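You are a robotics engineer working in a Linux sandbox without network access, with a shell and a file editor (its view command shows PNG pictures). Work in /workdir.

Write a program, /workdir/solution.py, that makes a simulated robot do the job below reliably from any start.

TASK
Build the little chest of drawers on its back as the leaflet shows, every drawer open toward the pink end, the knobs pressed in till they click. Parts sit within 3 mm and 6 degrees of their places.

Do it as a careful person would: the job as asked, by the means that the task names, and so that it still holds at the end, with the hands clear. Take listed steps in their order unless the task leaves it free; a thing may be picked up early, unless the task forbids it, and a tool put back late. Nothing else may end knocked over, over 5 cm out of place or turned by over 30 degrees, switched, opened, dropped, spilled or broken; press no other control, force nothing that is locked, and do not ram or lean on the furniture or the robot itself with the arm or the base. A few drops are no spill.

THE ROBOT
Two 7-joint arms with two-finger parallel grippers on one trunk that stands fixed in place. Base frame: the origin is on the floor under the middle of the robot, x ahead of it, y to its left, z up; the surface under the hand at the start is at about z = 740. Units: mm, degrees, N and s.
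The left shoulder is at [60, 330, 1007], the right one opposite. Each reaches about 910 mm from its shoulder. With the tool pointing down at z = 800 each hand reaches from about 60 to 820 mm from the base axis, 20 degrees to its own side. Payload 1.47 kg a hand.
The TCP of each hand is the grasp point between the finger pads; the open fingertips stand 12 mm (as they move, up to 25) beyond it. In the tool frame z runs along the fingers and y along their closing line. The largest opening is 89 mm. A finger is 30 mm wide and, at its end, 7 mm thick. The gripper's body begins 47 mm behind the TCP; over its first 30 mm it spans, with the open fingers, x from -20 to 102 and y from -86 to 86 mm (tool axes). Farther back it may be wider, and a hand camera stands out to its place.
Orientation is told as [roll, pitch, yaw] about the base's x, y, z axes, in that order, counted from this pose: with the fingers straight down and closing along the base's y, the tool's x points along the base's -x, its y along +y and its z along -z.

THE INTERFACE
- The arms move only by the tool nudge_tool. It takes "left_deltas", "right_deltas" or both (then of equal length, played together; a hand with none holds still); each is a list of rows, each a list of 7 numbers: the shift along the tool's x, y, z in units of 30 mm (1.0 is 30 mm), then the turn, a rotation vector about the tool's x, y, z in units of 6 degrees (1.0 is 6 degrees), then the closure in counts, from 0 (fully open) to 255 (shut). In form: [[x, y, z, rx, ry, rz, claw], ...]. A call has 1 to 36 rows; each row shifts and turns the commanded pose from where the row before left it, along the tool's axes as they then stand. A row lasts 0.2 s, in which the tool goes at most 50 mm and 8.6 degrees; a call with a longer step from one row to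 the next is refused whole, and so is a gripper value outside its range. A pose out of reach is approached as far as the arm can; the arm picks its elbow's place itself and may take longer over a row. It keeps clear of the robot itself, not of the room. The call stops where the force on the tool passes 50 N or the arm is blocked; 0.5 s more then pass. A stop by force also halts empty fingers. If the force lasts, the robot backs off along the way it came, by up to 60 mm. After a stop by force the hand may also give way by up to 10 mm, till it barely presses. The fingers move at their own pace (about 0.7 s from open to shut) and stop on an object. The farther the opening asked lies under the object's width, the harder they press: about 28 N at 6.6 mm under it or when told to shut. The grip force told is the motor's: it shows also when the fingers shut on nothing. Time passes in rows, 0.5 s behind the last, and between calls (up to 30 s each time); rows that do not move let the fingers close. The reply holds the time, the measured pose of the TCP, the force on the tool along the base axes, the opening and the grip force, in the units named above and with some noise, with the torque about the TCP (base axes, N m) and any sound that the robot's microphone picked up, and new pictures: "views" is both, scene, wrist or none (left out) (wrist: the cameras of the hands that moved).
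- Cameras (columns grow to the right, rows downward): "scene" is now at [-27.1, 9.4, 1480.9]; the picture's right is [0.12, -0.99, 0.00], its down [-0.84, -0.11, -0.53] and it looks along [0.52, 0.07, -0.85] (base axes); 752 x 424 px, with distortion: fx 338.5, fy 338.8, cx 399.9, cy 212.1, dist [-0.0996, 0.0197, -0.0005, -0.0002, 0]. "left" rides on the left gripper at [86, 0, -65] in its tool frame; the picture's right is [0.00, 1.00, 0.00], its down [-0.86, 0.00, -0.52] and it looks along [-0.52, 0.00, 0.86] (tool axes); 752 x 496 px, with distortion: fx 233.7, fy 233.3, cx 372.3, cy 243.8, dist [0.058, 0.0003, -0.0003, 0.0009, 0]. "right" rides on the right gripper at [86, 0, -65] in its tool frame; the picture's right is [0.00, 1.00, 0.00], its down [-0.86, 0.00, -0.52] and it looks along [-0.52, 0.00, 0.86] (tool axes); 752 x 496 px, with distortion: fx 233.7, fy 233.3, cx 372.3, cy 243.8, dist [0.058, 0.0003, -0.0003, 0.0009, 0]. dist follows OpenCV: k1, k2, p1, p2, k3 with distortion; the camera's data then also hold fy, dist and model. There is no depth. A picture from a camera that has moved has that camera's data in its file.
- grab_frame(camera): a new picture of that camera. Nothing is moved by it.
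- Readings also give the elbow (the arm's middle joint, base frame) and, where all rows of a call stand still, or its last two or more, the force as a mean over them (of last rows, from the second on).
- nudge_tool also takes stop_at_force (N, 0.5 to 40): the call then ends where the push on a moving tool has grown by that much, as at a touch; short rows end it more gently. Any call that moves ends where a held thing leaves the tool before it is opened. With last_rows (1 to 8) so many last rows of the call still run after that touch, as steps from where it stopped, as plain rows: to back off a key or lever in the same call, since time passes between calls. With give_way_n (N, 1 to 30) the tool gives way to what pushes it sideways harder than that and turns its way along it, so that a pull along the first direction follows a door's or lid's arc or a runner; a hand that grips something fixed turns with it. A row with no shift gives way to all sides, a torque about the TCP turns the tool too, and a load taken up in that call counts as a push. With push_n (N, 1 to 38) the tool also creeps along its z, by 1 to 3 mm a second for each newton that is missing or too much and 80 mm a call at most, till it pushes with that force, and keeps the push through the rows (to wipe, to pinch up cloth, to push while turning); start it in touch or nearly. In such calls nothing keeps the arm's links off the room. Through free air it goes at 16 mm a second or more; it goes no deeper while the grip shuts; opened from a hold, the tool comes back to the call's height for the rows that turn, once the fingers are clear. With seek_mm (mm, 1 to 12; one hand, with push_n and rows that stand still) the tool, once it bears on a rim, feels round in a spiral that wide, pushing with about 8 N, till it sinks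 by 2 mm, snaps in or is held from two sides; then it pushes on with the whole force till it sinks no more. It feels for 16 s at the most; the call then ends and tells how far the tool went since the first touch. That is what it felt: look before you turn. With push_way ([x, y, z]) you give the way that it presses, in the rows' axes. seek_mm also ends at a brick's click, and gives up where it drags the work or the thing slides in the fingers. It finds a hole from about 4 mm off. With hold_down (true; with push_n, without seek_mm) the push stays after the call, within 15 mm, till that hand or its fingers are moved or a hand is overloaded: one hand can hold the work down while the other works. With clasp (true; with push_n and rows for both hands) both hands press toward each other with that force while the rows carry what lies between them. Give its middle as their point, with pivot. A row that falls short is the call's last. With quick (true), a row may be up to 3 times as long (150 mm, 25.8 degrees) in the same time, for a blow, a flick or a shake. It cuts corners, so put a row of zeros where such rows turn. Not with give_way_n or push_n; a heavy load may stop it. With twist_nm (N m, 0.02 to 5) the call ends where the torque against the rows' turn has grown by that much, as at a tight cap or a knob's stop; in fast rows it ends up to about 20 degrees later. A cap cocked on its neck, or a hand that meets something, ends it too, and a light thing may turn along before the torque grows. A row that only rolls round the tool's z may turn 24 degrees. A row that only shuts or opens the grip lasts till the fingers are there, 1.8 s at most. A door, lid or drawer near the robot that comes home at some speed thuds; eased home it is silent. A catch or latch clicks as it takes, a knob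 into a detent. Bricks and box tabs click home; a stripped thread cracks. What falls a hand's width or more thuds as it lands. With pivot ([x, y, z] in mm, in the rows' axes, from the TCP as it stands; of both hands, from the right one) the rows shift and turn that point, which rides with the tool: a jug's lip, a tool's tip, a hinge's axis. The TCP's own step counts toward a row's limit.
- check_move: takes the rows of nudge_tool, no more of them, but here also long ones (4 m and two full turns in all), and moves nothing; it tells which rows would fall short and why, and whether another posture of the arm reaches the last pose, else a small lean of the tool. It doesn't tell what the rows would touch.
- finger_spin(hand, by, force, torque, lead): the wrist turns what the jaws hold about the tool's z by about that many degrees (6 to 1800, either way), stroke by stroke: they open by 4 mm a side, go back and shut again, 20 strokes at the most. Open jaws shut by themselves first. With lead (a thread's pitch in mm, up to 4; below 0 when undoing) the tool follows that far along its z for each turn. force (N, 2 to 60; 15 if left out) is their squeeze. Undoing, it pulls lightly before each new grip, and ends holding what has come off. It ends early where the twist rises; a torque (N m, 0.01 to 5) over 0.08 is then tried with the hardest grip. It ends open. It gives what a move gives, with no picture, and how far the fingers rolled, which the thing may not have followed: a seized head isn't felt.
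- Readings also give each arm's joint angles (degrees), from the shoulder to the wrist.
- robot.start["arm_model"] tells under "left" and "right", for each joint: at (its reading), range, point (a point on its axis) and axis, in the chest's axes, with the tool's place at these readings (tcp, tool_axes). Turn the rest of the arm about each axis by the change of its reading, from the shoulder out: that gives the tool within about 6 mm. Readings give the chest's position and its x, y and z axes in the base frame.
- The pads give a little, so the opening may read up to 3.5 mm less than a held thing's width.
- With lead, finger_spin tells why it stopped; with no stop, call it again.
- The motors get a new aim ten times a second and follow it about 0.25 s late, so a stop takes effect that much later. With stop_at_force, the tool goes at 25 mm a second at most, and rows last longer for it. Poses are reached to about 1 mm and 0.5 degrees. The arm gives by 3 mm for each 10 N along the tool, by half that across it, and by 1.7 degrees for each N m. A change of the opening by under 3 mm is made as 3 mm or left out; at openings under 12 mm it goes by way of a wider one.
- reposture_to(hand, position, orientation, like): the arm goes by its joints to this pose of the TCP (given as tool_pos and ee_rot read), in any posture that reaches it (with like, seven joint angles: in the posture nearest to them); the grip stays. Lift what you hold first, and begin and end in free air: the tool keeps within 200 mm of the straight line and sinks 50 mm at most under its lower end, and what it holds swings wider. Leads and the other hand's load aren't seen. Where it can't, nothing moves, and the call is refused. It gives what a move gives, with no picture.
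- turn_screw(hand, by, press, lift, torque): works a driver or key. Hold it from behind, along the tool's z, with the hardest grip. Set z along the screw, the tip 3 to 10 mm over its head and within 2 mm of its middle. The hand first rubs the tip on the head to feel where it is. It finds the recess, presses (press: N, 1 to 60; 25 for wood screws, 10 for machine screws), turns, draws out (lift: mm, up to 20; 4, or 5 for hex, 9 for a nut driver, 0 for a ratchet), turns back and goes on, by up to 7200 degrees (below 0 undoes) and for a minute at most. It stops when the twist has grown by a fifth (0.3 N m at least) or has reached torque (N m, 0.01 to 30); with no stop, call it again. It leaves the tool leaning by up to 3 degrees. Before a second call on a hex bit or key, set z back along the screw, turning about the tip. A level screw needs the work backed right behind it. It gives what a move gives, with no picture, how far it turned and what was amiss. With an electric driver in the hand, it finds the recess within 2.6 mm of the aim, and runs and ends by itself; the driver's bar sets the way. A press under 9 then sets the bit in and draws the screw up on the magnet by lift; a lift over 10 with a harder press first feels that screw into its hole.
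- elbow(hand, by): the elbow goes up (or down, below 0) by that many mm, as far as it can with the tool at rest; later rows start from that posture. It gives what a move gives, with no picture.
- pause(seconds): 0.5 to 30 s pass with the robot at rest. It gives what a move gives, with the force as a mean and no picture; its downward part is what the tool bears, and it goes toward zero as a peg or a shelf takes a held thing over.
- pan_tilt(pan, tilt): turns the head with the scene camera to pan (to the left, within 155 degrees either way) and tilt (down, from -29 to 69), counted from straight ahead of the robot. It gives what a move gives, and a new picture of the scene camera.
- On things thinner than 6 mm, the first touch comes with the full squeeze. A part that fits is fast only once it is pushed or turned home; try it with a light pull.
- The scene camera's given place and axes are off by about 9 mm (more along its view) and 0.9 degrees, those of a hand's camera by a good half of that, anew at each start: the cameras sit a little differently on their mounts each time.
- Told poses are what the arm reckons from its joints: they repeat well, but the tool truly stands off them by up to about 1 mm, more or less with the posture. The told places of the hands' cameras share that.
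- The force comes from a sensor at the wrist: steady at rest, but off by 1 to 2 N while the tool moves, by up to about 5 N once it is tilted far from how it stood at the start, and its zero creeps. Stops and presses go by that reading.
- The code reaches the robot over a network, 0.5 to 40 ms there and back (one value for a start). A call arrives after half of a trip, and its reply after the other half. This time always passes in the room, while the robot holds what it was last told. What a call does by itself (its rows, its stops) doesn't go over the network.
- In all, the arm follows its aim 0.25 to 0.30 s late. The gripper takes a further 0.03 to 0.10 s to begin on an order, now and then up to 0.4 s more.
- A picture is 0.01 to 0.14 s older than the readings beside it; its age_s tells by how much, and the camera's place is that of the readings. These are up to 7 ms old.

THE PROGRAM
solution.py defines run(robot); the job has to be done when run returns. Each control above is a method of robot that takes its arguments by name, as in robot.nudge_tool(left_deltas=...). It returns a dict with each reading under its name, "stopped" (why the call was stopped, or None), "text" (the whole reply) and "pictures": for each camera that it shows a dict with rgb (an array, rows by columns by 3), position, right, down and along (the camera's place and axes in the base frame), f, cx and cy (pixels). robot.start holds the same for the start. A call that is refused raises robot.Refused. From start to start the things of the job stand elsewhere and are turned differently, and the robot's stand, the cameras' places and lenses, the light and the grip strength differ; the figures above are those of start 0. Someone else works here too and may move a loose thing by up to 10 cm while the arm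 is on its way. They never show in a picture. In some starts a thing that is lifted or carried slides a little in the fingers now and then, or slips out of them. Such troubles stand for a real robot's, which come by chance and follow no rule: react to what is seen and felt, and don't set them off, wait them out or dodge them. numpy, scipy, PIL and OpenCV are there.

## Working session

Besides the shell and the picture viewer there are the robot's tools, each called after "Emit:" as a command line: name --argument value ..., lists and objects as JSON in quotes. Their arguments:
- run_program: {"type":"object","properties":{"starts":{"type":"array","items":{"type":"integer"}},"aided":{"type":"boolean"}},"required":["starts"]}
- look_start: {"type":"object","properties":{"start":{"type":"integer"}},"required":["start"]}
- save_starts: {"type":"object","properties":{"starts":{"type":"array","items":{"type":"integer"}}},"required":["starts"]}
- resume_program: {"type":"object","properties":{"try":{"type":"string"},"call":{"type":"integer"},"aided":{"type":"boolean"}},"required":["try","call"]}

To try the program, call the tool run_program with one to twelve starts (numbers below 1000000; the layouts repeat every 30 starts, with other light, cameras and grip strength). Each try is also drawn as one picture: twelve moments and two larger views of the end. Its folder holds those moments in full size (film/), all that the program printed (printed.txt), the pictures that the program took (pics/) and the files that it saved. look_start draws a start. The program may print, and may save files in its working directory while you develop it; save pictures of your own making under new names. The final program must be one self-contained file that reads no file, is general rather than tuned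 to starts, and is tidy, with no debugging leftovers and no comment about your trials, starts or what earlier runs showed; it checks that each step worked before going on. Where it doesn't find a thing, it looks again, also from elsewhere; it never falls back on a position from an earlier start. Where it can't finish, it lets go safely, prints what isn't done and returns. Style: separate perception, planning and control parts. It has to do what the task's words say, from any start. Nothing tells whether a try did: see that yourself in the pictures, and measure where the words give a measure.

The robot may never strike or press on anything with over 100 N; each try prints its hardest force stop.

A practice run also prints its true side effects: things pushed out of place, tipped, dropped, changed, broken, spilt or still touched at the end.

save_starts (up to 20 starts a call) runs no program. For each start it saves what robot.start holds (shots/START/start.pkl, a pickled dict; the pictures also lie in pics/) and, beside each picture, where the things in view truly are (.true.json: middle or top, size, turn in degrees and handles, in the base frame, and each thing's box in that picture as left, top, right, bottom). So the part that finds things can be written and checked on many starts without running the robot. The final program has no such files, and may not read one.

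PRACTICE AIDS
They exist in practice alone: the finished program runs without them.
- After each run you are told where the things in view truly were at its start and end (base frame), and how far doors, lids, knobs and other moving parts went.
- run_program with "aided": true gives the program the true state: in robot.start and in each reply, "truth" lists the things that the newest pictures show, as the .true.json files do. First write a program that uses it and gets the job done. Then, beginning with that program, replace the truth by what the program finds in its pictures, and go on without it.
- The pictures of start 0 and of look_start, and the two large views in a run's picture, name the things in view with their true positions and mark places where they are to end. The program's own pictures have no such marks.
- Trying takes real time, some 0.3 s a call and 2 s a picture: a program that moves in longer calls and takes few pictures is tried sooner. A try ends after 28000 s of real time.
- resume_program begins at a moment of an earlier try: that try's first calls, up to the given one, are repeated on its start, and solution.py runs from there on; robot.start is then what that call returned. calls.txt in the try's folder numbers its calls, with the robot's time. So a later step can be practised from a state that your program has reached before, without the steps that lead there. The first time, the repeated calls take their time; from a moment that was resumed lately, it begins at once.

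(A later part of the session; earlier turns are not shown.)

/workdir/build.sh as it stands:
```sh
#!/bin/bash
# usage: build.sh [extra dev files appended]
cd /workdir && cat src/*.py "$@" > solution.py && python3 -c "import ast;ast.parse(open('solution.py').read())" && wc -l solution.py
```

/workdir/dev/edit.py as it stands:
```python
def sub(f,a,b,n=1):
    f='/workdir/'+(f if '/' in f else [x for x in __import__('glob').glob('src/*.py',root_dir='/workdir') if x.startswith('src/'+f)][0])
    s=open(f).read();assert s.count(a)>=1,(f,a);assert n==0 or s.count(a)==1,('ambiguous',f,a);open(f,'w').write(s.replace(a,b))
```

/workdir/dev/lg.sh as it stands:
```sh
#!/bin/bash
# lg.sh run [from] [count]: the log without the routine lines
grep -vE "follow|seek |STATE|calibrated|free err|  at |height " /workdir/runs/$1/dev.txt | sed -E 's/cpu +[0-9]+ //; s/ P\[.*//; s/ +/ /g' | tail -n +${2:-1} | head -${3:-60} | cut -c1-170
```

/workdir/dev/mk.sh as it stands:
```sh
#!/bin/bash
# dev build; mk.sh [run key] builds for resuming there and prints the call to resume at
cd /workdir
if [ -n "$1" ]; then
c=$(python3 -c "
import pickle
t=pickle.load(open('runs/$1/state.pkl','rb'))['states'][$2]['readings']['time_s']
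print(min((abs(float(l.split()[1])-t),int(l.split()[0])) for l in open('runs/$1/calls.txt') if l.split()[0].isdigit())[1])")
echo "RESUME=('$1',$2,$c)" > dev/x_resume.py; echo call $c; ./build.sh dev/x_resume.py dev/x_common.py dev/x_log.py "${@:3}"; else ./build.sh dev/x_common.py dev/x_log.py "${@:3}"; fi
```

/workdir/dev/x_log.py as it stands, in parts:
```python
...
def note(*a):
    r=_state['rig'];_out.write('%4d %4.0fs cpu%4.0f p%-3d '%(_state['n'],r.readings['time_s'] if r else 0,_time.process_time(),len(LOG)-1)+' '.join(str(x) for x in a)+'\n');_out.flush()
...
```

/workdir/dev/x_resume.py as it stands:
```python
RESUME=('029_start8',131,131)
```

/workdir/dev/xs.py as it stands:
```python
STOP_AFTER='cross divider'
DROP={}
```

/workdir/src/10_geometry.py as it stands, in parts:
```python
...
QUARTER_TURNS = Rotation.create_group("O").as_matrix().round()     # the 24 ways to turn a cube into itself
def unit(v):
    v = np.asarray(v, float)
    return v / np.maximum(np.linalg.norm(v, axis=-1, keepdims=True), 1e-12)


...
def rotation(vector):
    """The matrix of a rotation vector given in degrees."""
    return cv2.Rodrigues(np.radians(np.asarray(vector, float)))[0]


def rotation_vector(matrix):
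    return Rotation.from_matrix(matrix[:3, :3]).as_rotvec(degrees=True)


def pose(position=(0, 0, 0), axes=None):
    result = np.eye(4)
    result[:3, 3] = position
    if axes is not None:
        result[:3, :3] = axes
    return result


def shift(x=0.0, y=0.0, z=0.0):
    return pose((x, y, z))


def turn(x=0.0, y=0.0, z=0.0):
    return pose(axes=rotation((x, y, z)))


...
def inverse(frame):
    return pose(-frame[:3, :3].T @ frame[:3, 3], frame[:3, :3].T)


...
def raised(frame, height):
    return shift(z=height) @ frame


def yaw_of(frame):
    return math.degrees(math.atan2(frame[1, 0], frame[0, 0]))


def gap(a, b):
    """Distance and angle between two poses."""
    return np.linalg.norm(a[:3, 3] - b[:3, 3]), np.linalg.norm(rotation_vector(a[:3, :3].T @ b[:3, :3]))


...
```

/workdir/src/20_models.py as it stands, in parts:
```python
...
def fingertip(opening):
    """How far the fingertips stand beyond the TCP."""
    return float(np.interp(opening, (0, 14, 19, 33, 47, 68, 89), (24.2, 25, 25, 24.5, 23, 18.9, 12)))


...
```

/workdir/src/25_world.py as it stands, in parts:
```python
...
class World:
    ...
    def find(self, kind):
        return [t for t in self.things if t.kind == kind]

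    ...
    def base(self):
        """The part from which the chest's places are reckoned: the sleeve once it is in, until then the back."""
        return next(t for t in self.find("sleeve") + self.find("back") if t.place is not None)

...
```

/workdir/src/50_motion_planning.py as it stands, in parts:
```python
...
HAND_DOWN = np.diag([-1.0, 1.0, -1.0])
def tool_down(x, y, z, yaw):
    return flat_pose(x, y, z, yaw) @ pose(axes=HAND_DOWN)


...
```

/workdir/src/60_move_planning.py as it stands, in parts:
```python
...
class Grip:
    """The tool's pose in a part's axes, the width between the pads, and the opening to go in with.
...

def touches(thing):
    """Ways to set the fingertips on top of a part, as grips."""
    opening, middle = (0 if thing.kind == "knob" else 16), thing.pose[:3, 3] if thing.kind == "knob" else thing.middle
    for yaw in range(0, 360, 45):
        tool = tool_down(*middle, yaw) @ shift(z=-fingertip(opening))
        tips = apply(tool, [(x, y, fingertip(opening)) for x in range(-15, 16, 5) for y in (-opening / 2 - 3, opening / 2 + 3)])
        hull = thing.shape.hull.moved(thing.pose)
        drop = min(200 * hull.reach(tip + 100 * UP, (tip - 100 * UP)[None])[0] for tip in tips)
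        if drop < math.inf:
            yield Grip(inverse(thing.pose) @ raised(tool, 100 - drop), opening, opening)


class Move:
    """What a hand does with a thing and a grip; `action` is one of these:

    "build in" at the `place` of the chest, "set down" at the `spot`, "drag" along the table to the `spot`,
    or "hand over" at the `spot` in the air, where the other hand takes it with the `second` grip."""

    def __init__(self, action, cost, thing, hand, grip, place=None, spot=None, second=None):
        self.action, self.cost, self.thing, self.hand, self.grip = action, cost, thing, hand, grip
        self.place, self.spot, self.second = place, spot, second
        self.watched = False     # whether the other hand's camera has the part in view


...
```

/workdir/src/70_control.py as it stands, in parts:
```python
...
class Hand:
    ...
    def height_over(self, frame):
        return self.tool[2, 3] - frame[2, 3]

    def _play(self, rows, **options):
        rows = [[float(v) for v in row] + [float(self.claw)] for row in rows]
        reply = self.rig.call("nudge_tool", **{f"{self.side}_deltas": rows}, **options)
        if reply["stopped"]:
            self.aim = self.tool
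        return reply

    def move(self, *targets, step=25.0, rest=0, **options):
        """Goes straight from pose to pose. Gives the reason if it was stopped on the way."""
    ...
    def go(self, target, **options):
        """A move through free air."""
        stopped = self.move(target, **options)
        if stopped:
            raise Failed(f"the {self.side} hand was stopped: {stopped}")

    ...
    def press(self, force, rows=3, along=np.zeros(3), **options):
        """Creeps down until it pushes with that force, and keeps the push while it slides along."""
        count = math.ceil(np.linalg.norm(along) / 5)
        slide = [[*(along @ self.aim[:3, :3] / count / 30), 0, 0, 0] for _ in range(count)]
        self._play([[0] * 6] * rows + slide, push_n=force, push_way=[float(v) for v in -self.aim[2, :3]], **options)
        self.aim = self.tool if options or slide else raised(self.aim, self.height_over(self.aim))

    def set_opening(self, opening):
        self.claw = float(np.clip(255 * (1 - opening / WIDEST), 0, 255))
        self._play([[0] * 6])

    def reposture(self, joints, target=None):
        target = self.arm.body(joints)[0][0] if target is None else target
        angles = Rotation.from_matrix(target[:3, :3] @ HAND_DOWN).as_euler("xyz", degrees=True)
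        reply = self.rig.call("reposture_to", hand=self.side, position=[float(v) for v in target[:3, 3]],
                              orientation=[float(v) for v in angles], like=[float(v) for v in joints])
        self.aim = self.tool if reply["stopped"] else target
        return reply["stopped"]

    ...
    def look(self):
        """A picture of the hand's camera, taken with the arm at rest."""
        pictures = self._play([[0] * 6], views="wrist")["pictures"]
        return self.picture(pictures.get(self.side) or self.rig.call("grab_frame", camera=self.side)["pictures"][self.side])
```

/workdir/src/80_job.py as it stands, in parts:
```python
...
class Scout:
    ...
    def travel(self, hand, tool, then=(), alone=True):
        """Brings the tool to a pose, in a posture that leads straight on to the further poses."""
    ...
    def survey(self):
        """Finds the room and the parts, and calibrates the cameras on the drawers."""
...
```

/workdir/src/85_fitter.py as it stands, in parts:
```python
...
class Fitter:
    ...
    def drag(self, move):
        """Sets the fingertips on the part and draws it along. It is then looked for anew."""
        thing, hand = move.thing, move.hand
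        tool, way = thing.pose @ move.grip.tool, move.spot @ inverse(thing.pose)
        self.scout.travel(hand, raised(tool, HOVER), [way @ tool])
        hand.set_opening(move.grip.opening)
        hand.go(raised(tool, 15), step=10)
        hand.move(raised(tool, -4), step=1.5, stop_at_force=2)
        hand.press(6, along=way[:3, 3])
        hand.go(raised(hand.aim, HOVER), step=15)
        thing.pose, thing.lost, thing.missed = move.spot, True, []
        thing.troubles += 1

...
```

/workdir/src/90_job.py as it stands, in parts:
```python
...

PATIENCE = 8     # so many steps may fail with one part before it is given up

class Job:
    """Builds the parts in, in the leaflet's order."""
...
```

Emit:
resume_program --try "027_start6" --call 317 --aided true

```text
start 6: the program ran to its end; ended at 780 s after 72 calls; force stops 0; side effects: none; picture: runs/028_start6/film.png
truly, at the start (base frame, mm): gold chest back middle [495.0, 86.0, 748.0], turned -96.0 degrees; blue chest sleeve middle [378.0, 324.0, 770.0], turned 84.0 degrees; two-slot divider middle [539.0, 300.0, 776.0], turned -90.0 degrees; one-slot divider middle [576.0, 300.0, 776.0], turned -90.0 degrees; one-slot divider middle [612.0, 300.0, 776.0], turned -90.0 degrees; pink little drawer middle [309.0, 19.0, 770.0], turned -95.0 degrees; pink little drawer middle [456.0, -36.0, 770.0], turned -70.0 degrees; white little drawer middle [327.0, -85.0, 770.0], turned -17.0 degrees; white little drawer middle [459.0, -129.0, 770.0], turned 28.0 degrees; teal little drawer middle [350.0, -190.0, 770.0], turned 159.0 degrees; teal little drawer middle [492.0, -218.0, 770.0], turned -96.0 degrees; drawer knob middle [634.0, 169.0, 747.0], turned 82.0 degrees; drawer knob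 middle [613.0, 34.0, 747.0], turned 9.0 degrees; drawer knob middle [480.0, 197.0, 747.0], turned 120.0 degrees; drawer knob middle [544.0, -177.0, 747.0], turned 62.0 degrees; drawer knob middle [655.0, -204.0, 747.0], turned -153.0 degrees
truly, at the end (base frame, mm): gold chest back middle [495.0, 86.0, 748.0], turned -97.0 degrees; blue chest sleeve middle [495.0, 86.0, 773.0], turned 84.0 degrees; two-slot divider middle [495.0, 86.0, 773.0], turned -7.0 degrees; one-slot divider middle [517.0, 84.0, 773.0], turned 84.0 degrees; one-slot divider middle [474.0, 89.0, 773.0], turned -96.0 degrees; pink little drawer middle [309.0, 19.0, 770.0], turned -95.0 degrees; pink little drawer middle [456.0, -36.0, 770.0], turned -70.0 degrees; white little drawer middle [327.0, -85.0, 770.0], turned -17.0 degrees; white little drawer middle [459.0, -129.0, 770.0], turned 28.0 degrees; teal little drawer middle [350.0, -190.0, 770.0], turned 159.0 degrees; teal little drawer middle [492.0, -218.0, 770.0], turned -96.0 degrees; drawer knob middle [634.0, 169.0, 747.0], turned 82.0 degrees; drawer knob middle [613.0, 34.0, 747.0], turned 9.0 degrees; drawer knob middle [480.0, 197.0, 747.0], turned 120.0 degrees; drawer knob middle [544.0, -177.0, 747.0], turned 62.0 degrees; drawer knob middle [655.0, -204.0, 747.0], turned -153.0 degrees
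Not built in: pink drawer, pink drawer, teal drawer, teal drawer, white drawer, white drawer, knob, knob, knob, knob, knob, knob
```

```bash
cd /workdir && dev/lg.sh 028_start6; dev/mk.sh 026_start8 110 dev/xs.py
```

```text
 317 648s p-1 PLAN hand over cross divider [554.91 128.92 804.94] right g37 c17.5 spot [390. -78.79 891.21] HANDOVER g12
 328 675s p1 shut 59.5 g19.7
 332 682s p2 held1 cross divider d[-0.82 0.34 0.08 -0.16 -0.04 0.2 ] terr [-1.04 0.32 0.57] -0.0
 335 687s p3 held1 cross divider d[ 0.05 0.23 -0.09 -0.21 0. -0.05] terr [-1.1 0.11 0.69] -0.0
 338 692s p3 shut 2.8 g21.3
 342 696s p5 held2 cross divider d[ 0.63 -0.08 0.35 0.04 0.23 0.05] terr [-0.47 0.02 0.03] -0.0
 342 696s p5 PLAN hand over cross divider [391.53 -99.98 870.03] left g12 c8.0 spot [390. 30. 870.] HANDOVER g0
 350 716s p6 held1 cross divider d[-0.4 -0.47 -0.06 -0.09 -0.16 -0.04] terr [ 0.5 0.9 -0.84] -0.3
 354 722s p8 held2 cross divider d[ 0.28 1.29 -0.21 0.23 0.19 -0.04] terr [-0.36 1.09 0.08] 0.0
 357 726s p8 shut 2.8 g21.9
 361 731s p10 held2 cross divider d[ 0.23 0.78 -0.19 -0.25 0.19 -0.02] terr [ 0.86 0.77 -0.28] -0.3
 361 731s p10 PLAN build in cross divider [390.86 -1.23 870.72] right g0 c0.0 place [ 0. -21.5] 180
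 369 745s p12 held2 cross divider d[ 0.08 -1.03 -0.95 0.25 -0.45 0.04] terr [-0.36 0.33 1. ] -0.2
 372 748s p14 held2 cross divider d[-0.19 0.24 -0.41 0.1 0.49 0.03] terr [-0.16 0.24 1.32] 0.3
 376 757s p14 guard 6 stop err[ 0.02 0.32 2.58 0.21 -0.12 0.12] F[-0.1 0.3 1. ]
 389 780s p17 END ['pink drawer', 'pink drawer', 'teal drawer', 'teal drawer', 'white drawer', 'white drawer', 'knob', 'knob', 'knob', 'knob', 'knob', 'knob', 'rack']
call 110
2858 solution.py
```

Emit:
resume_program --try "026_start8" --call 110 --aided true

```text
start 8: the program ran to its end; ended at 652 s after 154 calls; force stops 0; side effects: none; picture: runs/029_start8/film.png
truly, at the start (base frame, mm): gold chest back middle [653.0, 141.0, 748.0], turned -92.0 degrees; blue chest sleeve middle [495.0, 329.0, 770.0], turned 29.0 degrees; two-slot divider middle [639.0, 300.0, 776.0], turned -90.0 degrees; one-slot divider middle [676.0, 300.0, 776.0], turned -90.0 degrees; one-slot divider middle [712.0, 300.0, 776.0], turned -90.0 degrees; pink little drawer middle [405.0, 40.0, 770.0], turned -96.0 degrees; pink little drawer middle [520.0, 48.0, 770.0], turned -98.0 degrees; white little drawer middle [462.0, -61.0, 770.0], turned -127.0 degrees; white little drawer middle [601.0, -130.0, 770.0], turned 29.0 degrees; teal little drawer middle [496.0, -265.0, 770.0], turned -86.0 degrees; teal little drawer middle [453.0, -183.0, 770.0], turned -93.0 degrees; drawer knob middle [764.0, -268.0, 747.0], turned 49.0 degrees; drawer knob middle [828.0, -207.0, 747.0], turned 165.0 degrees; drawer knob middle [742.0, -103.0, 747.0], turned -173.0 degrees; drawer knob middle [741.0, -58.0, 747.0], turned 174.0 degrees; drawer knob middle [719.0, 29.0, 747.0], turned 99.0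 degrees
truly, at the end (base frame, mm): gold chest back middle [653.0, 141.0, 748.0], turned -92.0 degrees; blue chest sleeve middle [653.0, 141.0, 773.0], turned -92.0 degrees; two-slot divider middle [598.0, 311.0, 753.0], turned -90.0 degrees; one-slot divider middle [676.0, 300.0, 776.0], turned -90.0 degrees; one-slot divider middle [712.0, 300.0, 776.0], turned -90.0 degrees; pink little drawer middle [405.0, 40.0, 770.0], turned -96.0 degrees; pink little drawer middle [520.0, 48.0, 770.0], turned -98.0 degrees; white little drawer middle [462.0, -61.0, 770.0], turned -127.0 degrees; white little drawer middle [601.0, -130.0, 770.0], turned 29.0 degrees; teal little drawer middle [496.0, -265.0, 770.0], turned -86.0 degrees; teal little drawer middle [453.0, -183.0, 770.0], turned -93.0 degrees; drawer knob middle [764.0, -268.0, 747.0], turned 49.0 degrees; drawer knob middle [663.0, -274.0, 747.0], turned -160.0 degrees; red ring box middle [530.0, -345.0, 753.0], turned -84.0 degrees; black ring box middle [530.0, -425.0, 753.0], turned -95.0 degrees
Not built in: pink drawer, pink drawer, teal drawer, teal drawer, white drawer, white drawer, long divider, cross divider, cross divider, knob, knob, knob, knob, knob, knob
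```

```bash
cd /workdir && dev/lg.sh 029_start8
```

```text
 110 250s p-1 PLAN drag long divider [605.28 306.19 754.63] left g- c10.6 spot [588.33 331.2 768.96]
 114 262s p-1 guard 2 stop err[ 0.62 -0.49 0.86 -0.14 0.14 -0.1 ] F[ 0. -0.3 0.5]
 115 265s p-1 press 6 {'along': array([-43.3, 25. , -0. ])} d[-44.3 25.2 -16.3] F[ 0.2 -0.3 0.2]
 124 280s p2 anyhow long divider True [598.18 310.43 752.5 ] up[ 0. -0.91 -0.41] terr [ 0.18 -0.57 -0.5 ] 0.1
 131 300s p4 anyhow long divider True [598.18 310.3 752.58] up[ 0. -0.91 -0.41] terr [ 0.18 -0.7 -0.42] -0.0
 131 300s p4 PLAN drag long divider [598.18 310.3 752.58] left g- c10.3 spot [585.51 310.27 764.96]
 135 318s p4 guard 2 stop err[ 0.12 -0.2 4.76 0.1 0. 0.1 ] F[-0.5 0.1 0.3]
 136 321s p4 press 6 {'along': array([-40., 0., 0.])} d[-39.9 0.3 -16.7] F[ 0. -0.1 -0.4]
 145 336s p7 anyhow long divider True [598.16 310.51 752.31] up[-0. -0.91 -0.41] terr [ 0.16 -0.49 -0.69] 0.1
 152 356s p9 anyhow long divider True [598.06 310.32 752.31] up[ 0. -0.91 -0.41] terr [ 0.06 -0.68 -0.69] 0.0
 152 356s p9 PLAN drag long divider [598.06 310.32 752.31] left g- c10.3 spot [585.42 310.31 764.62]
 156 373s p9 guard 2 stop err[-0.06 0.18 4.68 -0.1 0.2 0.1 ] F[-0.4 -0.2 0.4]
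 157 376s p9 press 6 {'along': array([-40., -0., 0.])} d[-39.8 0.2 -17.1] F[ 0.1 0. -0.1]
 166 390s p12 anyhow long divider True [598.04 310.44 752.39] up[-0. -0.91 -0.41] terr [ 0.04 -0.56 -0.61] 0.1
 173 410s p14 anyhow long divider True [597.96 310.35 752.22] up[ 0. -0.91 -0.41] terr [-0.04 -0.65 -0.78] -0.0
 173 410s p14 PLAN drag long divider [597.96 310.35 752.22] left g- c10.3 spot [585.36 310.33 764.44]
 177 427s p14 guard 2 stop err[-0.26 -0.05 5.14 -0.1 0. 0. ] F[-0.3 0.2 -0.1]
 178 430s p14 press 6 {'along': array([-40., 0., 0.])} d[-39.8 0.4 -16.9] F[-0.1 0.3 -0.2]
 187 444s p17 anyhow long divider True [597.98 310.53 752.51] up[-0. -0.91 -0.41] terr [-0.02 -0.47 -0.49] 0.1
 194 464s p19 anyhow long divider True [597.92 310.28 752.32] up[ 0. -0.91 -0.41] terr [-0.08 -0.72 -0.68] -0.0
 194 464s p19 PLAN drag long divider [597.92 310.28 752.32] left g- c10.2 spot [585.3 310.26 764.59]
 198 481s p19 guard 2 stop err[-0.02 0.22 4.91 -0.1 0.1 0. ] F[-0.4 0. 0.4]
 199 484s p19 press 6 {'along': array([-40., 0., -0.])} d[-38.2 -0.2 -17.3] F[ 0.9 -0.1 3.4]
 208 499s p22 anyhow long divider True [597.91 310.41 752.44] up[-0. -0.91 -0.41] terr [-0.09 -0.59 -0.56] 0.0
 215 519s p24 anyhow long divider True [597.93 310.25 752.54] up[ 0. -0.91 -0.41] terr [-0.07 -0.75 -0.46] -0.1
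 215 519s p24 PLAN drag long divider [597.93 310.25 752.54] left g- c10.2 spot [585.29 310.2 764.85]
 219 536s p24 guard 2 stop err[ 0.17 -0.25 4.45 0. 0.1 -0.1 ] F[-0.5 0.2 1. ]
 220 539s p24 press 6 {'along': array([-40., -0., 0.])} d[-39.8 0.5 -17.4] F[0.2 0.5 1.9]
 229 554s p27 anyhow long divider True [597.92 310.41 752.42] up[-0. -0.91 -0.41] terr [-0.08 -0.59 -0.58] 0.1
 236 574s p29 anyhow long divider True [597.89 310.4 752.47] up[ 0. -0.91 -0.41] terr [-0.11 -0.6 -0.53] 0.0
 236 574s p29 PLAN drag long divider [597.89 310.4 752.47] left g- c10.2 spot [585.26 310.4 764.75]
 240 591s p29 guard 2 stop err[-0.39 -0.4 4.65 -0. 0. 0.1 ] F[-0.5 0.5 0.6]
 241 594s p29 press 6 {'along': array([-40., 0., 0.])} d[-39.5 0.6 -16.9] F[-0.2 0.5 0.2]
 250 609s p32 anyhow long divider True [597.75 310.29 752.56] up[-0. -0.91 -0.41] terr [-0.25 -0.71 -0.44] 0.1
 257 629s p34 anyhow long divider True [597.7 310.23 752.67] up[ 0. -0.91 -0.41] terr [-0.3 -0.77 -0.33] -0.0
 257 629s p34 PLAN drag long divider [597.7 310.23 752.67] left g- c10.1 spot [585.01 310.19 765.08]
 261 646s p34 guard 2 stop err[-0.3 0.27 4.34 0. 0.1 -0.1 ] F[-0.3 0.2 0.5]
 262 648s p34 press 6 {'along': array([-40., 0., -0.])} d[-39.4 -0.4 -15.3] F[-0.1 0.4 0.3]
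 264 652s p34 END ['pink drawer', 'pink drawer', 'teal drawer', 'teal drawer', 'white drawer', 'white drawer', 'long divider', 'cross divider', 'cross divider', 'knob', '
```

```bash
cd /workdir && cat > dev/xe.py <<'E'
def _exp(self):
    self.scout.survey();w=self.world;t=w.find('long divider')[0];h=self.rig.hands[0]
    def tru():
        h.look();return [(x['centre'],x['size'],x['yaw']) for x in _state['truth'] if x['name'].startswith('two')]
    for F,step,up,yaw,op in ((10,1.5,0,0,16),(10,1.5,12,90,16),(18,1.0,12,90,0)):
        n=t.pose[:3,1]*np.sign(t.pose[2,1]);down=unit(n*(1,1,0));P=t.middle-down*up;P[2]+=up*np.linalg.norm(n[:2])/n[2]
        tool=tool_down(*P,yaw+90)@shift(z=-fingertip(op))
        self.scout.travel(h,raised(tool,60),[tool]);h.set_opening(op);h.go(raised(tool,20));h.move(raised(tool,-4),step=1.5,stop_at_force=2)
        b=h.tool[:3,3];h._play([[0]*6]*6,push_n=F,push_way=[0,0,1.]);note('F',h.force,h.tool[:3,3]-b)
        for k in range(2):
            h._play([[*(down@h.aim[:3,:3]*step/30),0,0,0]]*int(12/step),push_n=F,push_way=[0,0,1.]);note('F',h.force,h.tool[:3,3]-b)
        h.aim=h.tool;h.go(raised(h.aim,60));r=tru();note('RESULT',F,step,up,yaw,r)
        if r and r[0][0][2]<746: break
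        if r: t.pose=pose(np.array(r[0][0])-t.middle)@t.pose
    return False
Job.build=_exp
E
dev/mk.sh 029_start8 131 dev/xe.py
```

```text
call 131
2872 solution.py
```

Emit:
resume_program --try "029_start8" --call 131 --aided true

```text
start 8: the program ran to its end; ended at 338 s after 20 calls; force stops 0; side effects: none; picture: runs/030_start8/film.png
truly, at the start (base frame, mm): gold chest back middle [653.0, 141.0, 748.0], turned -92.0 degrees; blue chest sleeve middle [495.0, 329.0, 770.0], turned 29.0 degrees; two-slot divider middle [639.0, 300.0, 776.0], turned -90.0 degrees; one-slot divider middle [676.0, 300.0, 776.0], turned -90.0 degrees; one-slot divider middle [712.0, 300.0, 776.0], turned -90.0 degrees; pink little drawer middle [405.0, 40.0, 770.0], turned -96.0 degrees; pink little drawer middle [520.0, 48.0, 770.0], turned -98.0 degrees; white little drawer middle [462.0, -61.0, 770.0], turned -127.0 degrees; white little drawer middle [601.0, -130.0, 770.0], turned 29.0 degrees; teal little drawer middle [496.0, -265.0, 770.0], turned -86.0 degrees; teal little drawer middle [453.0, -183.0, 770.0], turned -93.0 degrees; drawer knob middle [764.0, -268.0, 747.0], turned 49.0 degrees; drawer knob middle [828.0, -207.0, 747.0], turned 165.0 degrees; drawer knob middle [742.0, -103.0, 747.0], turned -173.0 degrees; drawer knob middle [741.0, -58.0, 747.0], turned 174.0 degrees; drawer knob middle [719.0, 29.0, 747.0], turned 99.0 degrees
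truly, at the end (base frame, mm): gold chest back middle [653.0, 141.0, 748.0], turned -92.0 degrees; blue chest sleeve middle [653.0, 141.0, 773.0], turned -92.0 degrees; two-slot divider middle [586.0, 311.0, 741.0], turned -90.0 degrees; one-slot divider middle [676.0, 300.0, 776.0], turned -90.0 degrees; one-slot divider middle [712.0, 300.0, 776.0], turned -90.0 degrees; pink little drawer middle [405.0, 40.0, 770.0], turned -96.0 degrees; pink little drawer middle [520.0, 48.0, 770.0], turned -98.0 degrees; white little drawer middle [462.0, -61.0, 770.0], turned -127.0 degrees; white little drawer middle [601.0, -130.0, 770.0], turned 29.0 degrees; teal little drawer middle [496.0, -265.0, 770.0], turned -86.0 degrees; teal little drawer middle [453.0, -183.0, 770.0], turned -93.0 degrees; drawer knob middle [764.0, -268.0, 747.0], turned 49.0 degrees; drawer knob middle [663.0, -274.0, 747.0], turned -160.0 degrees; red ring box middle [530.0, -345.0, 753.0], turned -84.0 degrees; black ring box middle [530.0, -425.0, 753.0], turned -95.0 degrees
Not built in: pink drawer, pink drawer, teal drawer, teal drawer, white drawer, white drawer, long divider, cross divider, cross divider, knob, knob, knob, knob, knob, knob
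```

```bash
cd /workdir && ls -d runs/03*; dev/lg.sh $(basename $(ls -d runs/*_start8 | tail -1))
```

```text
runs/030_start8
 136 312s p-1 guard 2 stop err[-0.38 0.1 12.22 0. 0.1 -0. ] F[-0.5 -0.1 1. ]
 137 314s p-1 F [0.7 0.5 9. ] [ 3.9 0.2 -1.8]
 138 316s p-1 F [ 0.8 -0.4 6.6] [-8.4 -0.1 -4.3]
 139 318s p-1 F [ 1. -0.1 5.9] [-20.9 0.1 -9.6]
 141 320s p0 RESULT 10 1.5 0 0 [([598.0, 311.0, 753.0], [129.0, 3.0, 60.0], -90.0)]
 145 327s p0 guard 2 stop err[ 0.1 -0.33 8.86 0. 0. -0.1 ] F[ 0. -0.1 0.6]
 146 329s p0 F [-3.4 0.3 9.7] [ 1.5 -0.1 -0.6]
 147 331s p0 F [ 1.9 -0.3 10.6] [-6.8 0.1 -0.9]
 148 334s p0 F [ 3.5 -0.6 9. ] [-19. 0. -20.1]
 150 335s p1 RESULT 10 1.5 12 90 [([586.0, 311.0, 741.0], [129.0, 3.0, 60.0], -90.0)]
 151 338s p1 END ['pink drawer', 'pink drawer', 'teal drawer', 'teal drawer', 'white drawer', 'white drawer', 'long divider', 'cross divider', 'cross divider', 'knob', 'k
```

```bash
cd /workdir && python3 - <<'E'
exec(open('/workdir/dev/edit.py').read())
s=open('/workdir/src/60_move_planning.py').read()
a=s.index('def touches(thing):');b=s.index('class Move:')
s=s[:a]+'''def touches(thing):
    """Ways to set the shut fingertips on a part, as grips: on its highest points, as they would slip on a slope."""
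    skin = thing.skin
    top = skin[skin[:, 2] > skin[:, 2].max() - 2.5]
    for yaw in range(0, 360, 45):
        tool = tool_down(*top[:, :2].mean(0), top[:, 2].max() + fingertip(0), yaw)
        yield Grip(inverse(thing.pose) @ tool, 0, 0)


'''+s[b:]
open('/workdir/src/60_move_planning.py','w').write(s)
sub('70','''        count = math.ceil(np.linalg.norm(along) / 5)
        slide = [[*(along @ self.aim[:3, :3] / count / 30), 0, 0, 0] for _ in range(count)]
        self._play([[0] * 6] * rows + slide, push_n=force, push_way=[float(v) for v in -self.aim[2, :3]], **options)
        self.aim = self.tool if options or slide else raised(self.aim, self.height_over(self.aim))
''','''        count, down = math.ceil(np.linalg.norm(along) / 2), [float(v) for v in -self.aim[2, :3]]
        steps = [[0] * 6] * rows + [[*(along @ self.aim[:3, :3] / count / 30), 0, 0, 0] for _ in range(count)]
        for first in range(0, len(steps), 36):
            if self._play(steps[first:first + 36], push_n=force, push_way=down, **options)["stopped"]:
                break
        self.aim = self.tool if options or count else raised(self.aim, self.height_over(self.aim))
''')
sub('85','''hand.press(6, along=way[:3, 3])''','''hand.press(8, rows=6, along=way[:3, 3])''')
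E
dev/mk.sh 026_start8 110 dev/xs.py
```

```text
call 110
2857 solution.py
```

Emit:
resume_program --try "026_start8" --call 110 --aided true

```text
start 8: the program ran to its end; ended at 652 s after 214 calls; force stops 0; side effects: none; picture: runs/031_start8/film.png
truly, at the start (base frame, mm): gold chest back middle [653.0, 141.0, 748.0], turned -92.0 degrees; blue chest sleeve middle [495.0, 329.0, 770.0], turned 29.0 degrees; two-slot divider middle [639.0, 300.0, 776.0], turned -90.0 degrees; one-slot divider middle [676.0, 300.0, 776.0], turned -90.0 degrees; one-slot divider middle [712.0, 300.0, 776.0], turned -90.0 degrees; pink little drawer middle [405.0, 40.0, 770.0], turned -96.0 degrees; pink little drawer middle [520.0, 48.0, 770.0], turned -98.0 degrees; white little drawer middle [462.0, -61.0, 770.0], turned -127.0 degrees; white little drawer middle [601.0, -130.0, 770.0], turned 29.0 degrees; teal little drawer middle [496.0, -265.0, 770.0], turned -86.0 degrees; teal little drawer middle [453.0, -183.0, 770.0], turned -93.0 degrees; drawer knob middle [764.0, -268.0, 747.0], turned 49.0 degrees; drawer knob middle [828.0, -207.0, 747.0], turned 165.0 degrees; drawer knob middle [742.0, -103.0, 747.0], turned -173.0 degrees; drawer knob middle [741.0, -58.0, 747.0], turned 174.0 degrees; drawer knob middle [719.0, 29.0, 747.0], turned 99.0 degrees
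truly, at the end (base frame, mm): gold chest back middle [653.0, 140.0, 748.0], turned -92.0 degrees; blue chest sleeve middle [654.0, 141.0, 773.0], turned -92.0 degrees; two-slot divider middle [654.0, 141.0, 773.0], turned 178.0 degrees; one-slot divider middle [675.0, 140.0, 773.0], turned -92.0 degrees; one-slot divider middle [632.0, 142.0, 773.0], turned -92.0 degrees; pink little drawer middle [405.0, 40.0, 770.0], turned -96.0 degrees; pink little drawer middle [520.0, 48.0, 770.0], turned -98.0 degrees; white little drawer middle [462.0, -61.0, 770.0], turned -127.0 degrees; white little drawer middle [601.0, -130.0, 770.0], turned 29.0 degrees; teal little drawer middle [496.0, -265.0, 770.0], turned -86.0 degrees; teal little drawer middle [453.0, -183.0, 770.0], turned -93.0 degrees; drawer knob middle [764.0, -268.0, 747.0], turned 49.0 degrees; drawer knob middle [719.0, 29.0, 747.0], turned 99.0 degrees; drawer knob middle [663.0, -274.0, 747.0], turned -160.0 degrees; red ring box middle [530.0, -345.0, 753.0], turned -84.0 degrees; black ring box middle [530.0, -425.0, 753.0], turned -95.0 degrees
solution.py:2172: UserWarning: Gimbal lock detected. Setting third angle to zero since it is not possible to uniquely determine all angles.
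  self._drive(hand, joints, tool)
Not built in: pink drawer, pink drawer, teal drawer, teal drawer, white drawer, white drawer, knob, knob, knob, knob, knob, knob
```

```bash
cd /workdir && dev/lg.sh 031_start8
```

```text
 110 250s p-1 PLAN drag long divider [605.28 306.19 754.63] left g- c10.3 spot [588.33 331.2 768.96]
 113 260s p-1 shut 0.0 g22.8
 116 272s p-1 press 8 {'rows': 6, 'along': array([-43.3, 25. , -0. ])} d[-40.8 25. -22.8] F[ 1.9 -2.1 7. ]
 126 289s p2 anyhow long divider True [581.63 310.16 741.5 ] up[ 0. -1. -0.] terr [-0.37 0.16 0.5 ] -0.1
 133 308s p4 anyhow long divider True [581.62 309.71 741.5 ] up[-0. -1. 0.] terr [-0.38 -0.29 0.5 ] -0.2
 133 308s p4 PLAN drag long divider [581.62 309.71 741.5 ] left g- c9.5 spot [591.62 309.61 741.5 ]
 137 324s p4 shut 0.0 g23.1
 139 329s p4 guard 2 stop err[ 0.05 -0.02 4.3 -0. -0. -0.1 ] F[ 0.1 -0.1 0.4]
 140 333s p4 press 8 {'rows': 6, 'along': array([-20., -0., 0.])} d[-15. 0.1 -0.5] F[ 3.1 -0.1 8.2]
 150 351s p7 anyhow long divider True [566.38 309.96 741.5 ] up[-0. -1. 0.] terr [ 0.38 -0.04 0.5 ] -0.2
 157 370s p9 anyhow long divider True [566.53 309.93 741.5 ] up[ 0. -1. -0.] terr [ 0.53 -0.07 0.5 ] -0.3
 157 370s p9 PLAN set down long divider [566.53 309.93 741.5 ] left g37 c21.4 spot [621.02 168.09 804.49]
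 166 392s p11 shut 60.0 g26.7
 171 401s p11 guard 3 stop err[ 0.42 0.04 2.95 0.06 -0.21 0.09] F[ 0.1 -0.1 0.8]
 183 418s p14 anyhow long divider True [601.11 190.51 803.78] up[ 0. -1. -0.] terr [ 0.11 -0.49 -0.22] 0.4
 190 437s p16 anyhow long divider True [601.26 190.39 803.96] up[ 0. -1. 0.] terr [ 0.26 -0.61 -0.04] 0.4
 190 437s p16 PLAN hand over long divider [601.26 190.39 803.96] left g35 c17.6 spot [ 490. -121.21 891.21] HANDOVER g10
 198 457s p18 shut 59.6 g27.5
 202 463s p19 held1 long divider d[ 0.07 0.62 -0.17 -0.17 -0.2 0.06] terr [-1.03 -1.09 0.45] -0.0
 207 472s p20 held1 long divider d[ 0.03 -0.01 -0.07 -0.09 0.03 -0.02] terr [-1.01 -1.03 0.39] 0.0
 210 476s p20 shut 2.8 g24.9
 214 481s p22 held2 long divider d[-0.58 0.22 0.05 0.21 0.03 0.27] terr [-0.54 -0.18 -0.1 ] -0.2
 214 481s p22 PLAN hand over long divider [ 490.46 -100.18 869.9 ] right g10 c8.6 spot [ 490. -130. 940.] HANDOVER g1
 219 493s p23 held1 long divider d[ 0.15 -0.13 0. -0.3 -0.07 -0.12] terr [-0.23 -0.88 0.23] -0.6
 224 500s p25 held2 long divider d[-0.23 -0.35 0.14 -0.2 0.08 0.41] terr [-0.79 -0.58 0.04] -22.4
 227 505s p25 shut 3.2 g24.6
 231 509s p27 held2 long divider d[-0.19 0.36 1.41 0.15 -0.07 -0.09] terr [ 0.23 -2.06 0.2 ] 4.2
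 231 509s p27 PLAN build in long divider [ 489.23 -100.06 939.2 ] left g1 c0.0 place [0. 0.] -90
 242 527s p29 held2 long divider d[-0.08 -0.14 -1.72 -0.18 0.08 0.09] terr [-0.51 -1.1 0.36] -0.5
 245 530s p31 held2 long divider d[ 0.26 -0.65 0.15 0.02 0.06 0.07] terr [ 0.22 -0.86 0.51] -0.1
 262 559s p34 PLAN build in cross divider [675.9 299.58 776. ] left g3 c0.0 place [ 0. -21.5] 0
 271 575s p36 shut 2.8 g24.5
 278 584s p38 held2 cross divider d[-0.11 -0.06 -0.07 0.02 0.24 -0.02] terr [-0.15 -0.55 -0.46] 0.3
 281 587s p40 held2 cross divider d[ 0.24 0.36 0.17 0.08 -0.24 -0.05] terr [ 0.16 -0.45 0.14] 0.4
 289 600s p41 PLAN build in cross divider [712.18 299.56 775.95] left g3 c0.0 place [ 0. 21.5] 0
 298 612s p43 shut 2.8 g25.2
 305 621s p45 held2 cross divider d[ 0.03 -0.01 0.37 0.02 0.16 -0.1 ] terr [-0.25 -0.6 -0.4 ] -0.4
 308 625s p47 held2 cross divider d[-0.05 0.15 -0.56 -0.02 -0.18 0.02] terr [ 0.4 -0.92 0.33] -0.4
 324 652s p50 END ['pink drawer', 'pink drawer', 'teal drawer', 'teal drawer', 'white drawer', 'white drawer', 'knob', 'knob', 'knob', 'knob', 'knob', 'knob', 'rack']
```

```bash
cd /workdir && python3 - <<'E'
exec(open('/workdir/dev/edit.py').read())
sub('10','''def gap(a, b):''','''def roll_pitch_yaw(axes):
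    """The turns about the base's x, y and z that make up a rotation, also where the pitch is a quarter turn."""
    yaw, pitch = yaw_of(axes), math.degrees(math.atan2(-axes[2, 0], math.hypot(*axes[:2, 0])))
    return rotation_vector(rotation((0, -pitch, 0)) @ rotation((0, 0, -yaw)) @ axes)[0], pitch, yaw


def gap(a, b):''')
sub('70','''Rotation.from_matrix(target[:3, :3] @ HAND_DOWN).as_euler("xyz", degrees=True)''','''roll_pitch_yaw(target[:3, :3] @ HAND_DOWN)''')
sub('90','PATIENCE = 8 ','PATIENCE = 12')
E
python3 - <<'E'
exec(open('/workdir/dev/base.py').read())
for R in list(Rotation.random(50).as_matrix())+list(QUARTER_TURNS):
    assert np.allclose(Rotation.from_euler('xyz',roll_pitch_yaw(R),degrees=True).as_matrix(),R,atol=1e-6)
print('ok')
E
dev/mk.sh
```

```text
ok
2860 solution.py
```

Emit:
run_program --starts '[0,1,2]' --aided true

```text
start 0: the program ran to its end; ended at 1872 s after 1006 calls; force stops 0; side effects: none; picture: runs/032_start0/film.png
truly, at the start (base frame, mm): gold chest back middle [485.0, 115.0, 748.0], turned 147.0 degrees; blue chest sleeve middle [322.0, 336.0, 770.0], turned -142.0 degrees; two-slot divider middle [489.0, 300.0, 776.0], turned -90.0 degrees; one-slot divider middle [526.0, 300.0, 776.0], turned -90.0 degrees; one-slot divider middle [562.0, 300.0, 776.0], turned -90.0 degrees; pink little drawer middle [292.0, -9.0, 770.0], turned -82.0 degrees; pink little drawer middle [409.0, -35.0, 770.0], turned -97.0 degrees; white little drawer middle [340.0, -88.0, 770.0], turned -92.0 degrees; white little drawer middle [432.0, -114.0, 770.0], turned -87.0 degrees; teal little drawer middle [345.0, -237.0, 770.0], turned 164.0 degrees; teal little drawer middle [415.0, -198.0, 770.0],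 turned -96.0 degrees; drawer knob middle [450.0, -252.0, 747.0], turned 172.0 degrees; drawer knob middle [580.0, -211.0, 747.0], turned 40.0 degrees; drawer knob middle [498.0, -49.0, 747.0], turned -121.0 degrees; drawer knob middle [595.0, -277.0, 747.0], turned 161.0 degrees; drawer knob middle [481.0, -97.0, 747.0], turned 3.0 degrees
truly, at the end (base frame, mm): gold chest back middle [518.0, 111.0, 748.0], turned 147.0 degrees; blue chest sleeve middle [519.0, 111.0, 773.0], turned 147.0 degrees; two-slot divider middle [519.0, 111.0, 773.0], turned 57.0 degrees; one-slot divider middle [507.0, 93.0, 773.0], turned 147.0 degrees; one-slot divider middle [531.0, 130.0, 773.0], turned 147.0 degrees; pink little drawer middle [567.0, 131.0, 773.0], turned 147.0 degrees; pink little drawer middle [518.0, 164.0, 773.0], turned 147.0 degrees; white little drawer middle [544.0, 96.0, 773.0], turned 147.0 degrees; white little drawer middle [494.0, 127.0, 773.0], turned 147.0 degrees; teal little drawer middle [471.0, 92.0, 773.0], turned 147.0 degrees; teal little drawer middle [520.0, 59.0, 773.0], turned 146.0 degrees; drawer knob middle [518.0, 164.0, 808.0], turned 148.0 degrees; drawer knob middle [494.0, 127.0, 808.0], turned 52.0 degrees; drawer knob middle [471.0, 92.0, 808.0], turned -110.0 degrees; drawer knob middle [567.0, 131.0, 808.0], turned 147.0 degrees; drawer knob middle [544.0, 96.0, 808.0], turned -103.0 degrees
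Not built in: knob

start 1: the program ran to its end; ended at 2360 s after 1258 calls; force stops 0; side effects: none; picture: runs/032_start1/film.png
truly, at the start (base frame, mm): gold chest back middle [430.0, 156.0, 748.0], turned -86.0 degrees; blue chest sleeve middle [401.0, 349.0, 770.0], turned 172.0 degrees; two-slot divider middle [539.0, 300.0, 776.0], turned -90.0 degrees; one-slot divider middle [576.0, 300.0, 776.0], turned -90.0 degrees; one-slot divider middle [612.0, 300.0, 776.0], turned -90.0 degrees; pink little drawer middle [315.0, 1.0, 770.0], turned -156.0 degrees; pink little drawer middle [421.0, 21.0, 770.0], turned -106.0 degrees; white little drawer middle [344.0, -109.0, 770.0], turned -88.0 degrees; white little drawer middle [434.0, -92.0, 770.0], turned 135.0 degrees; teal little drawer middle [318.0, -200.0, 770.0], turned 155.0 degrees; teal little drawer middle [522.0, -158.0, 770.0], turned -90.0 degrees; drawer knob middle [561.0, -85.0, 747.0], turned 39.0 degrees; drawer knob middle [502.0, -215.0, 747.0], turned -73.0 degrees; drawer knob middle [638.0, 33.0, 747.0], turned -69.0 degrees; drawer knob middle [649.0, -244.0, 747.0], turned -175.0 degrees; drawer knob middle [635.0, 119.0, 747.0], turned 162.0 degrees
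truly, at the end (base frame, mm): gold chest back middle [435.0, 157.0, 748.0], turned -87.0 degrees; blue chest sleeve middle [435.0, 157.0, 773.0], turned 93.0 degrees; two-slot divider middle [436.0, 157.0, 773.0], turned 3.0 degrees; one-slot divider middle [414.0, 156.0, 773.0], turned 93.0 degrees; one-slot divider middle [457.0, 158.0, 773.0], turned 93.0 degrees; pink little drawer middle [480.0, 129.0, 773.0], turned 93.0 degrees; pink little drawer middle [477.0, 189.0, 773.0], turned 93.0 degrees; white little drawer middle [435.0, 187.0, 773.0], turned 93.0 degrees; white little drawer middle [438.0, 128.0, 773.0], turned 93.0 degrees; teal little drawer middle [394.0, 124.0, 773.0], turned 93.0 degrees; teal little drawer middle [391.0, 184.0, 773.0], turned 93.0 degrees; drawer knob middle [480.0, 129.0, 808.0], turned -88.0 degrees; drawer knob middle [477.0, 189.0, 808.0], turned -83.0 degrees; drawer knob middle [438.0, 128.0, 808.0], turned 164.0 degrees; drawer knob middle [391.0, 184.0, 808.0], turned -159.0 degrees; drawer knob middle [394.0, 124.0, 808.0], turned -64.0 degrees
Not built in: knob

start 2: the program ran to its end; ended at 2304 s after 1058 calls; force stops 0; side effects: none; picture: runs/032_start2/film.png
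truly, at the start (base frame, mm): gold chest back middle [548.0, 158.0, 748.0], turned 17.0 degrees; blue chest sleeve middle [506.0, 391.0, 770.0], turned -142.0 degrees; two-slot divider middle [639.0, 350.0, 776.0], turned -90.0 degrees; one-slot divider middle [676.0, 350.0, 776.0], turned -90.0 degrees; one-slot divider middle [712.0, 350.0, 776.0], turned -90.0 degrees; pink little drawer middle [411.0, 109.0, 770.0], turned -63.0 degrees; pink little drawer middle [567.0, 11.0, 770.0], turned 57.0 degrees; white little drawer middle [412.0, -2.0, 770.0], turned -179.0 degrees; white little drawer middle [524.0, -84.0, 770.0], turned 49.0 degrees; teal little drawer middle [476.0, -208.0, 770.0], turned 96.0 degrees; teal little drawer middle [576.0, -165.0, 770.0], turned -73.0 degrees; drawer knob middle [613.0, -76.0, 747.0], turned 45.0 degrees; drawer knob middle [765.0, -149.0, 747.0], turned -47.0 degrees; drawer knob middle [725.0, -63.0, 747.0], turned 20.0 degrees; drawer knob middle [795.0, -195.0, 747.0], turned 70.0 degrees; drawer knob middle [715.0, -216.0, 747.0], turned -120.0 degrees
truly, at the end (base frame, mm): gold chest back middle [552.0, 159.0, 748.0], turned 17.0 degrees; blue chest sleeve middle [552.0, 159.0, 773.0], turned 17.0 degrees; two-slot divider middle [552.0, 158.0, 773.0], turned 107.0 degrees; one-slot divider middle [546.0, 179.0, 773.0], turned 17.0 degrees; one-slot divider middle [558.0, 138.0, 773.0], turned 17.0 degrees; pink little drawer middle [537.0, 109.0, 773.0], turned 17.0 degrees; pink little drawer middle [593.0, 126.0, 773.0], turned 17.0 degrees; white little drawer middle [580.0, 166.0, 773.0], turned 17.0 degrees; white little drawer middle [524.0, 150.0, 773.0], turned 17.0 degrees; teal little drawer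 middle [512.0, 191.0, 773.0], turned 17.0 degrees; teal little drawer middle [567.0, 209.0, 773.0], turned 17.0 degrees; drawer knob middle [524.0, 150.0, 808.0], turned -88.0 degrees; drawer knob middle [512.0, 191.0, 808.0], turned 167.0 degrees; drawer knob middle [725.0, -63.0, 747.0], turned 20.0 degrees; drawer knob middle [574.0, 167.0, 810.0], turned -1.0 degrees; drawer knob middle [581.0, 184.0, 809.0], turned 4.0 degrees
Not built in: knob, knob, knob
```

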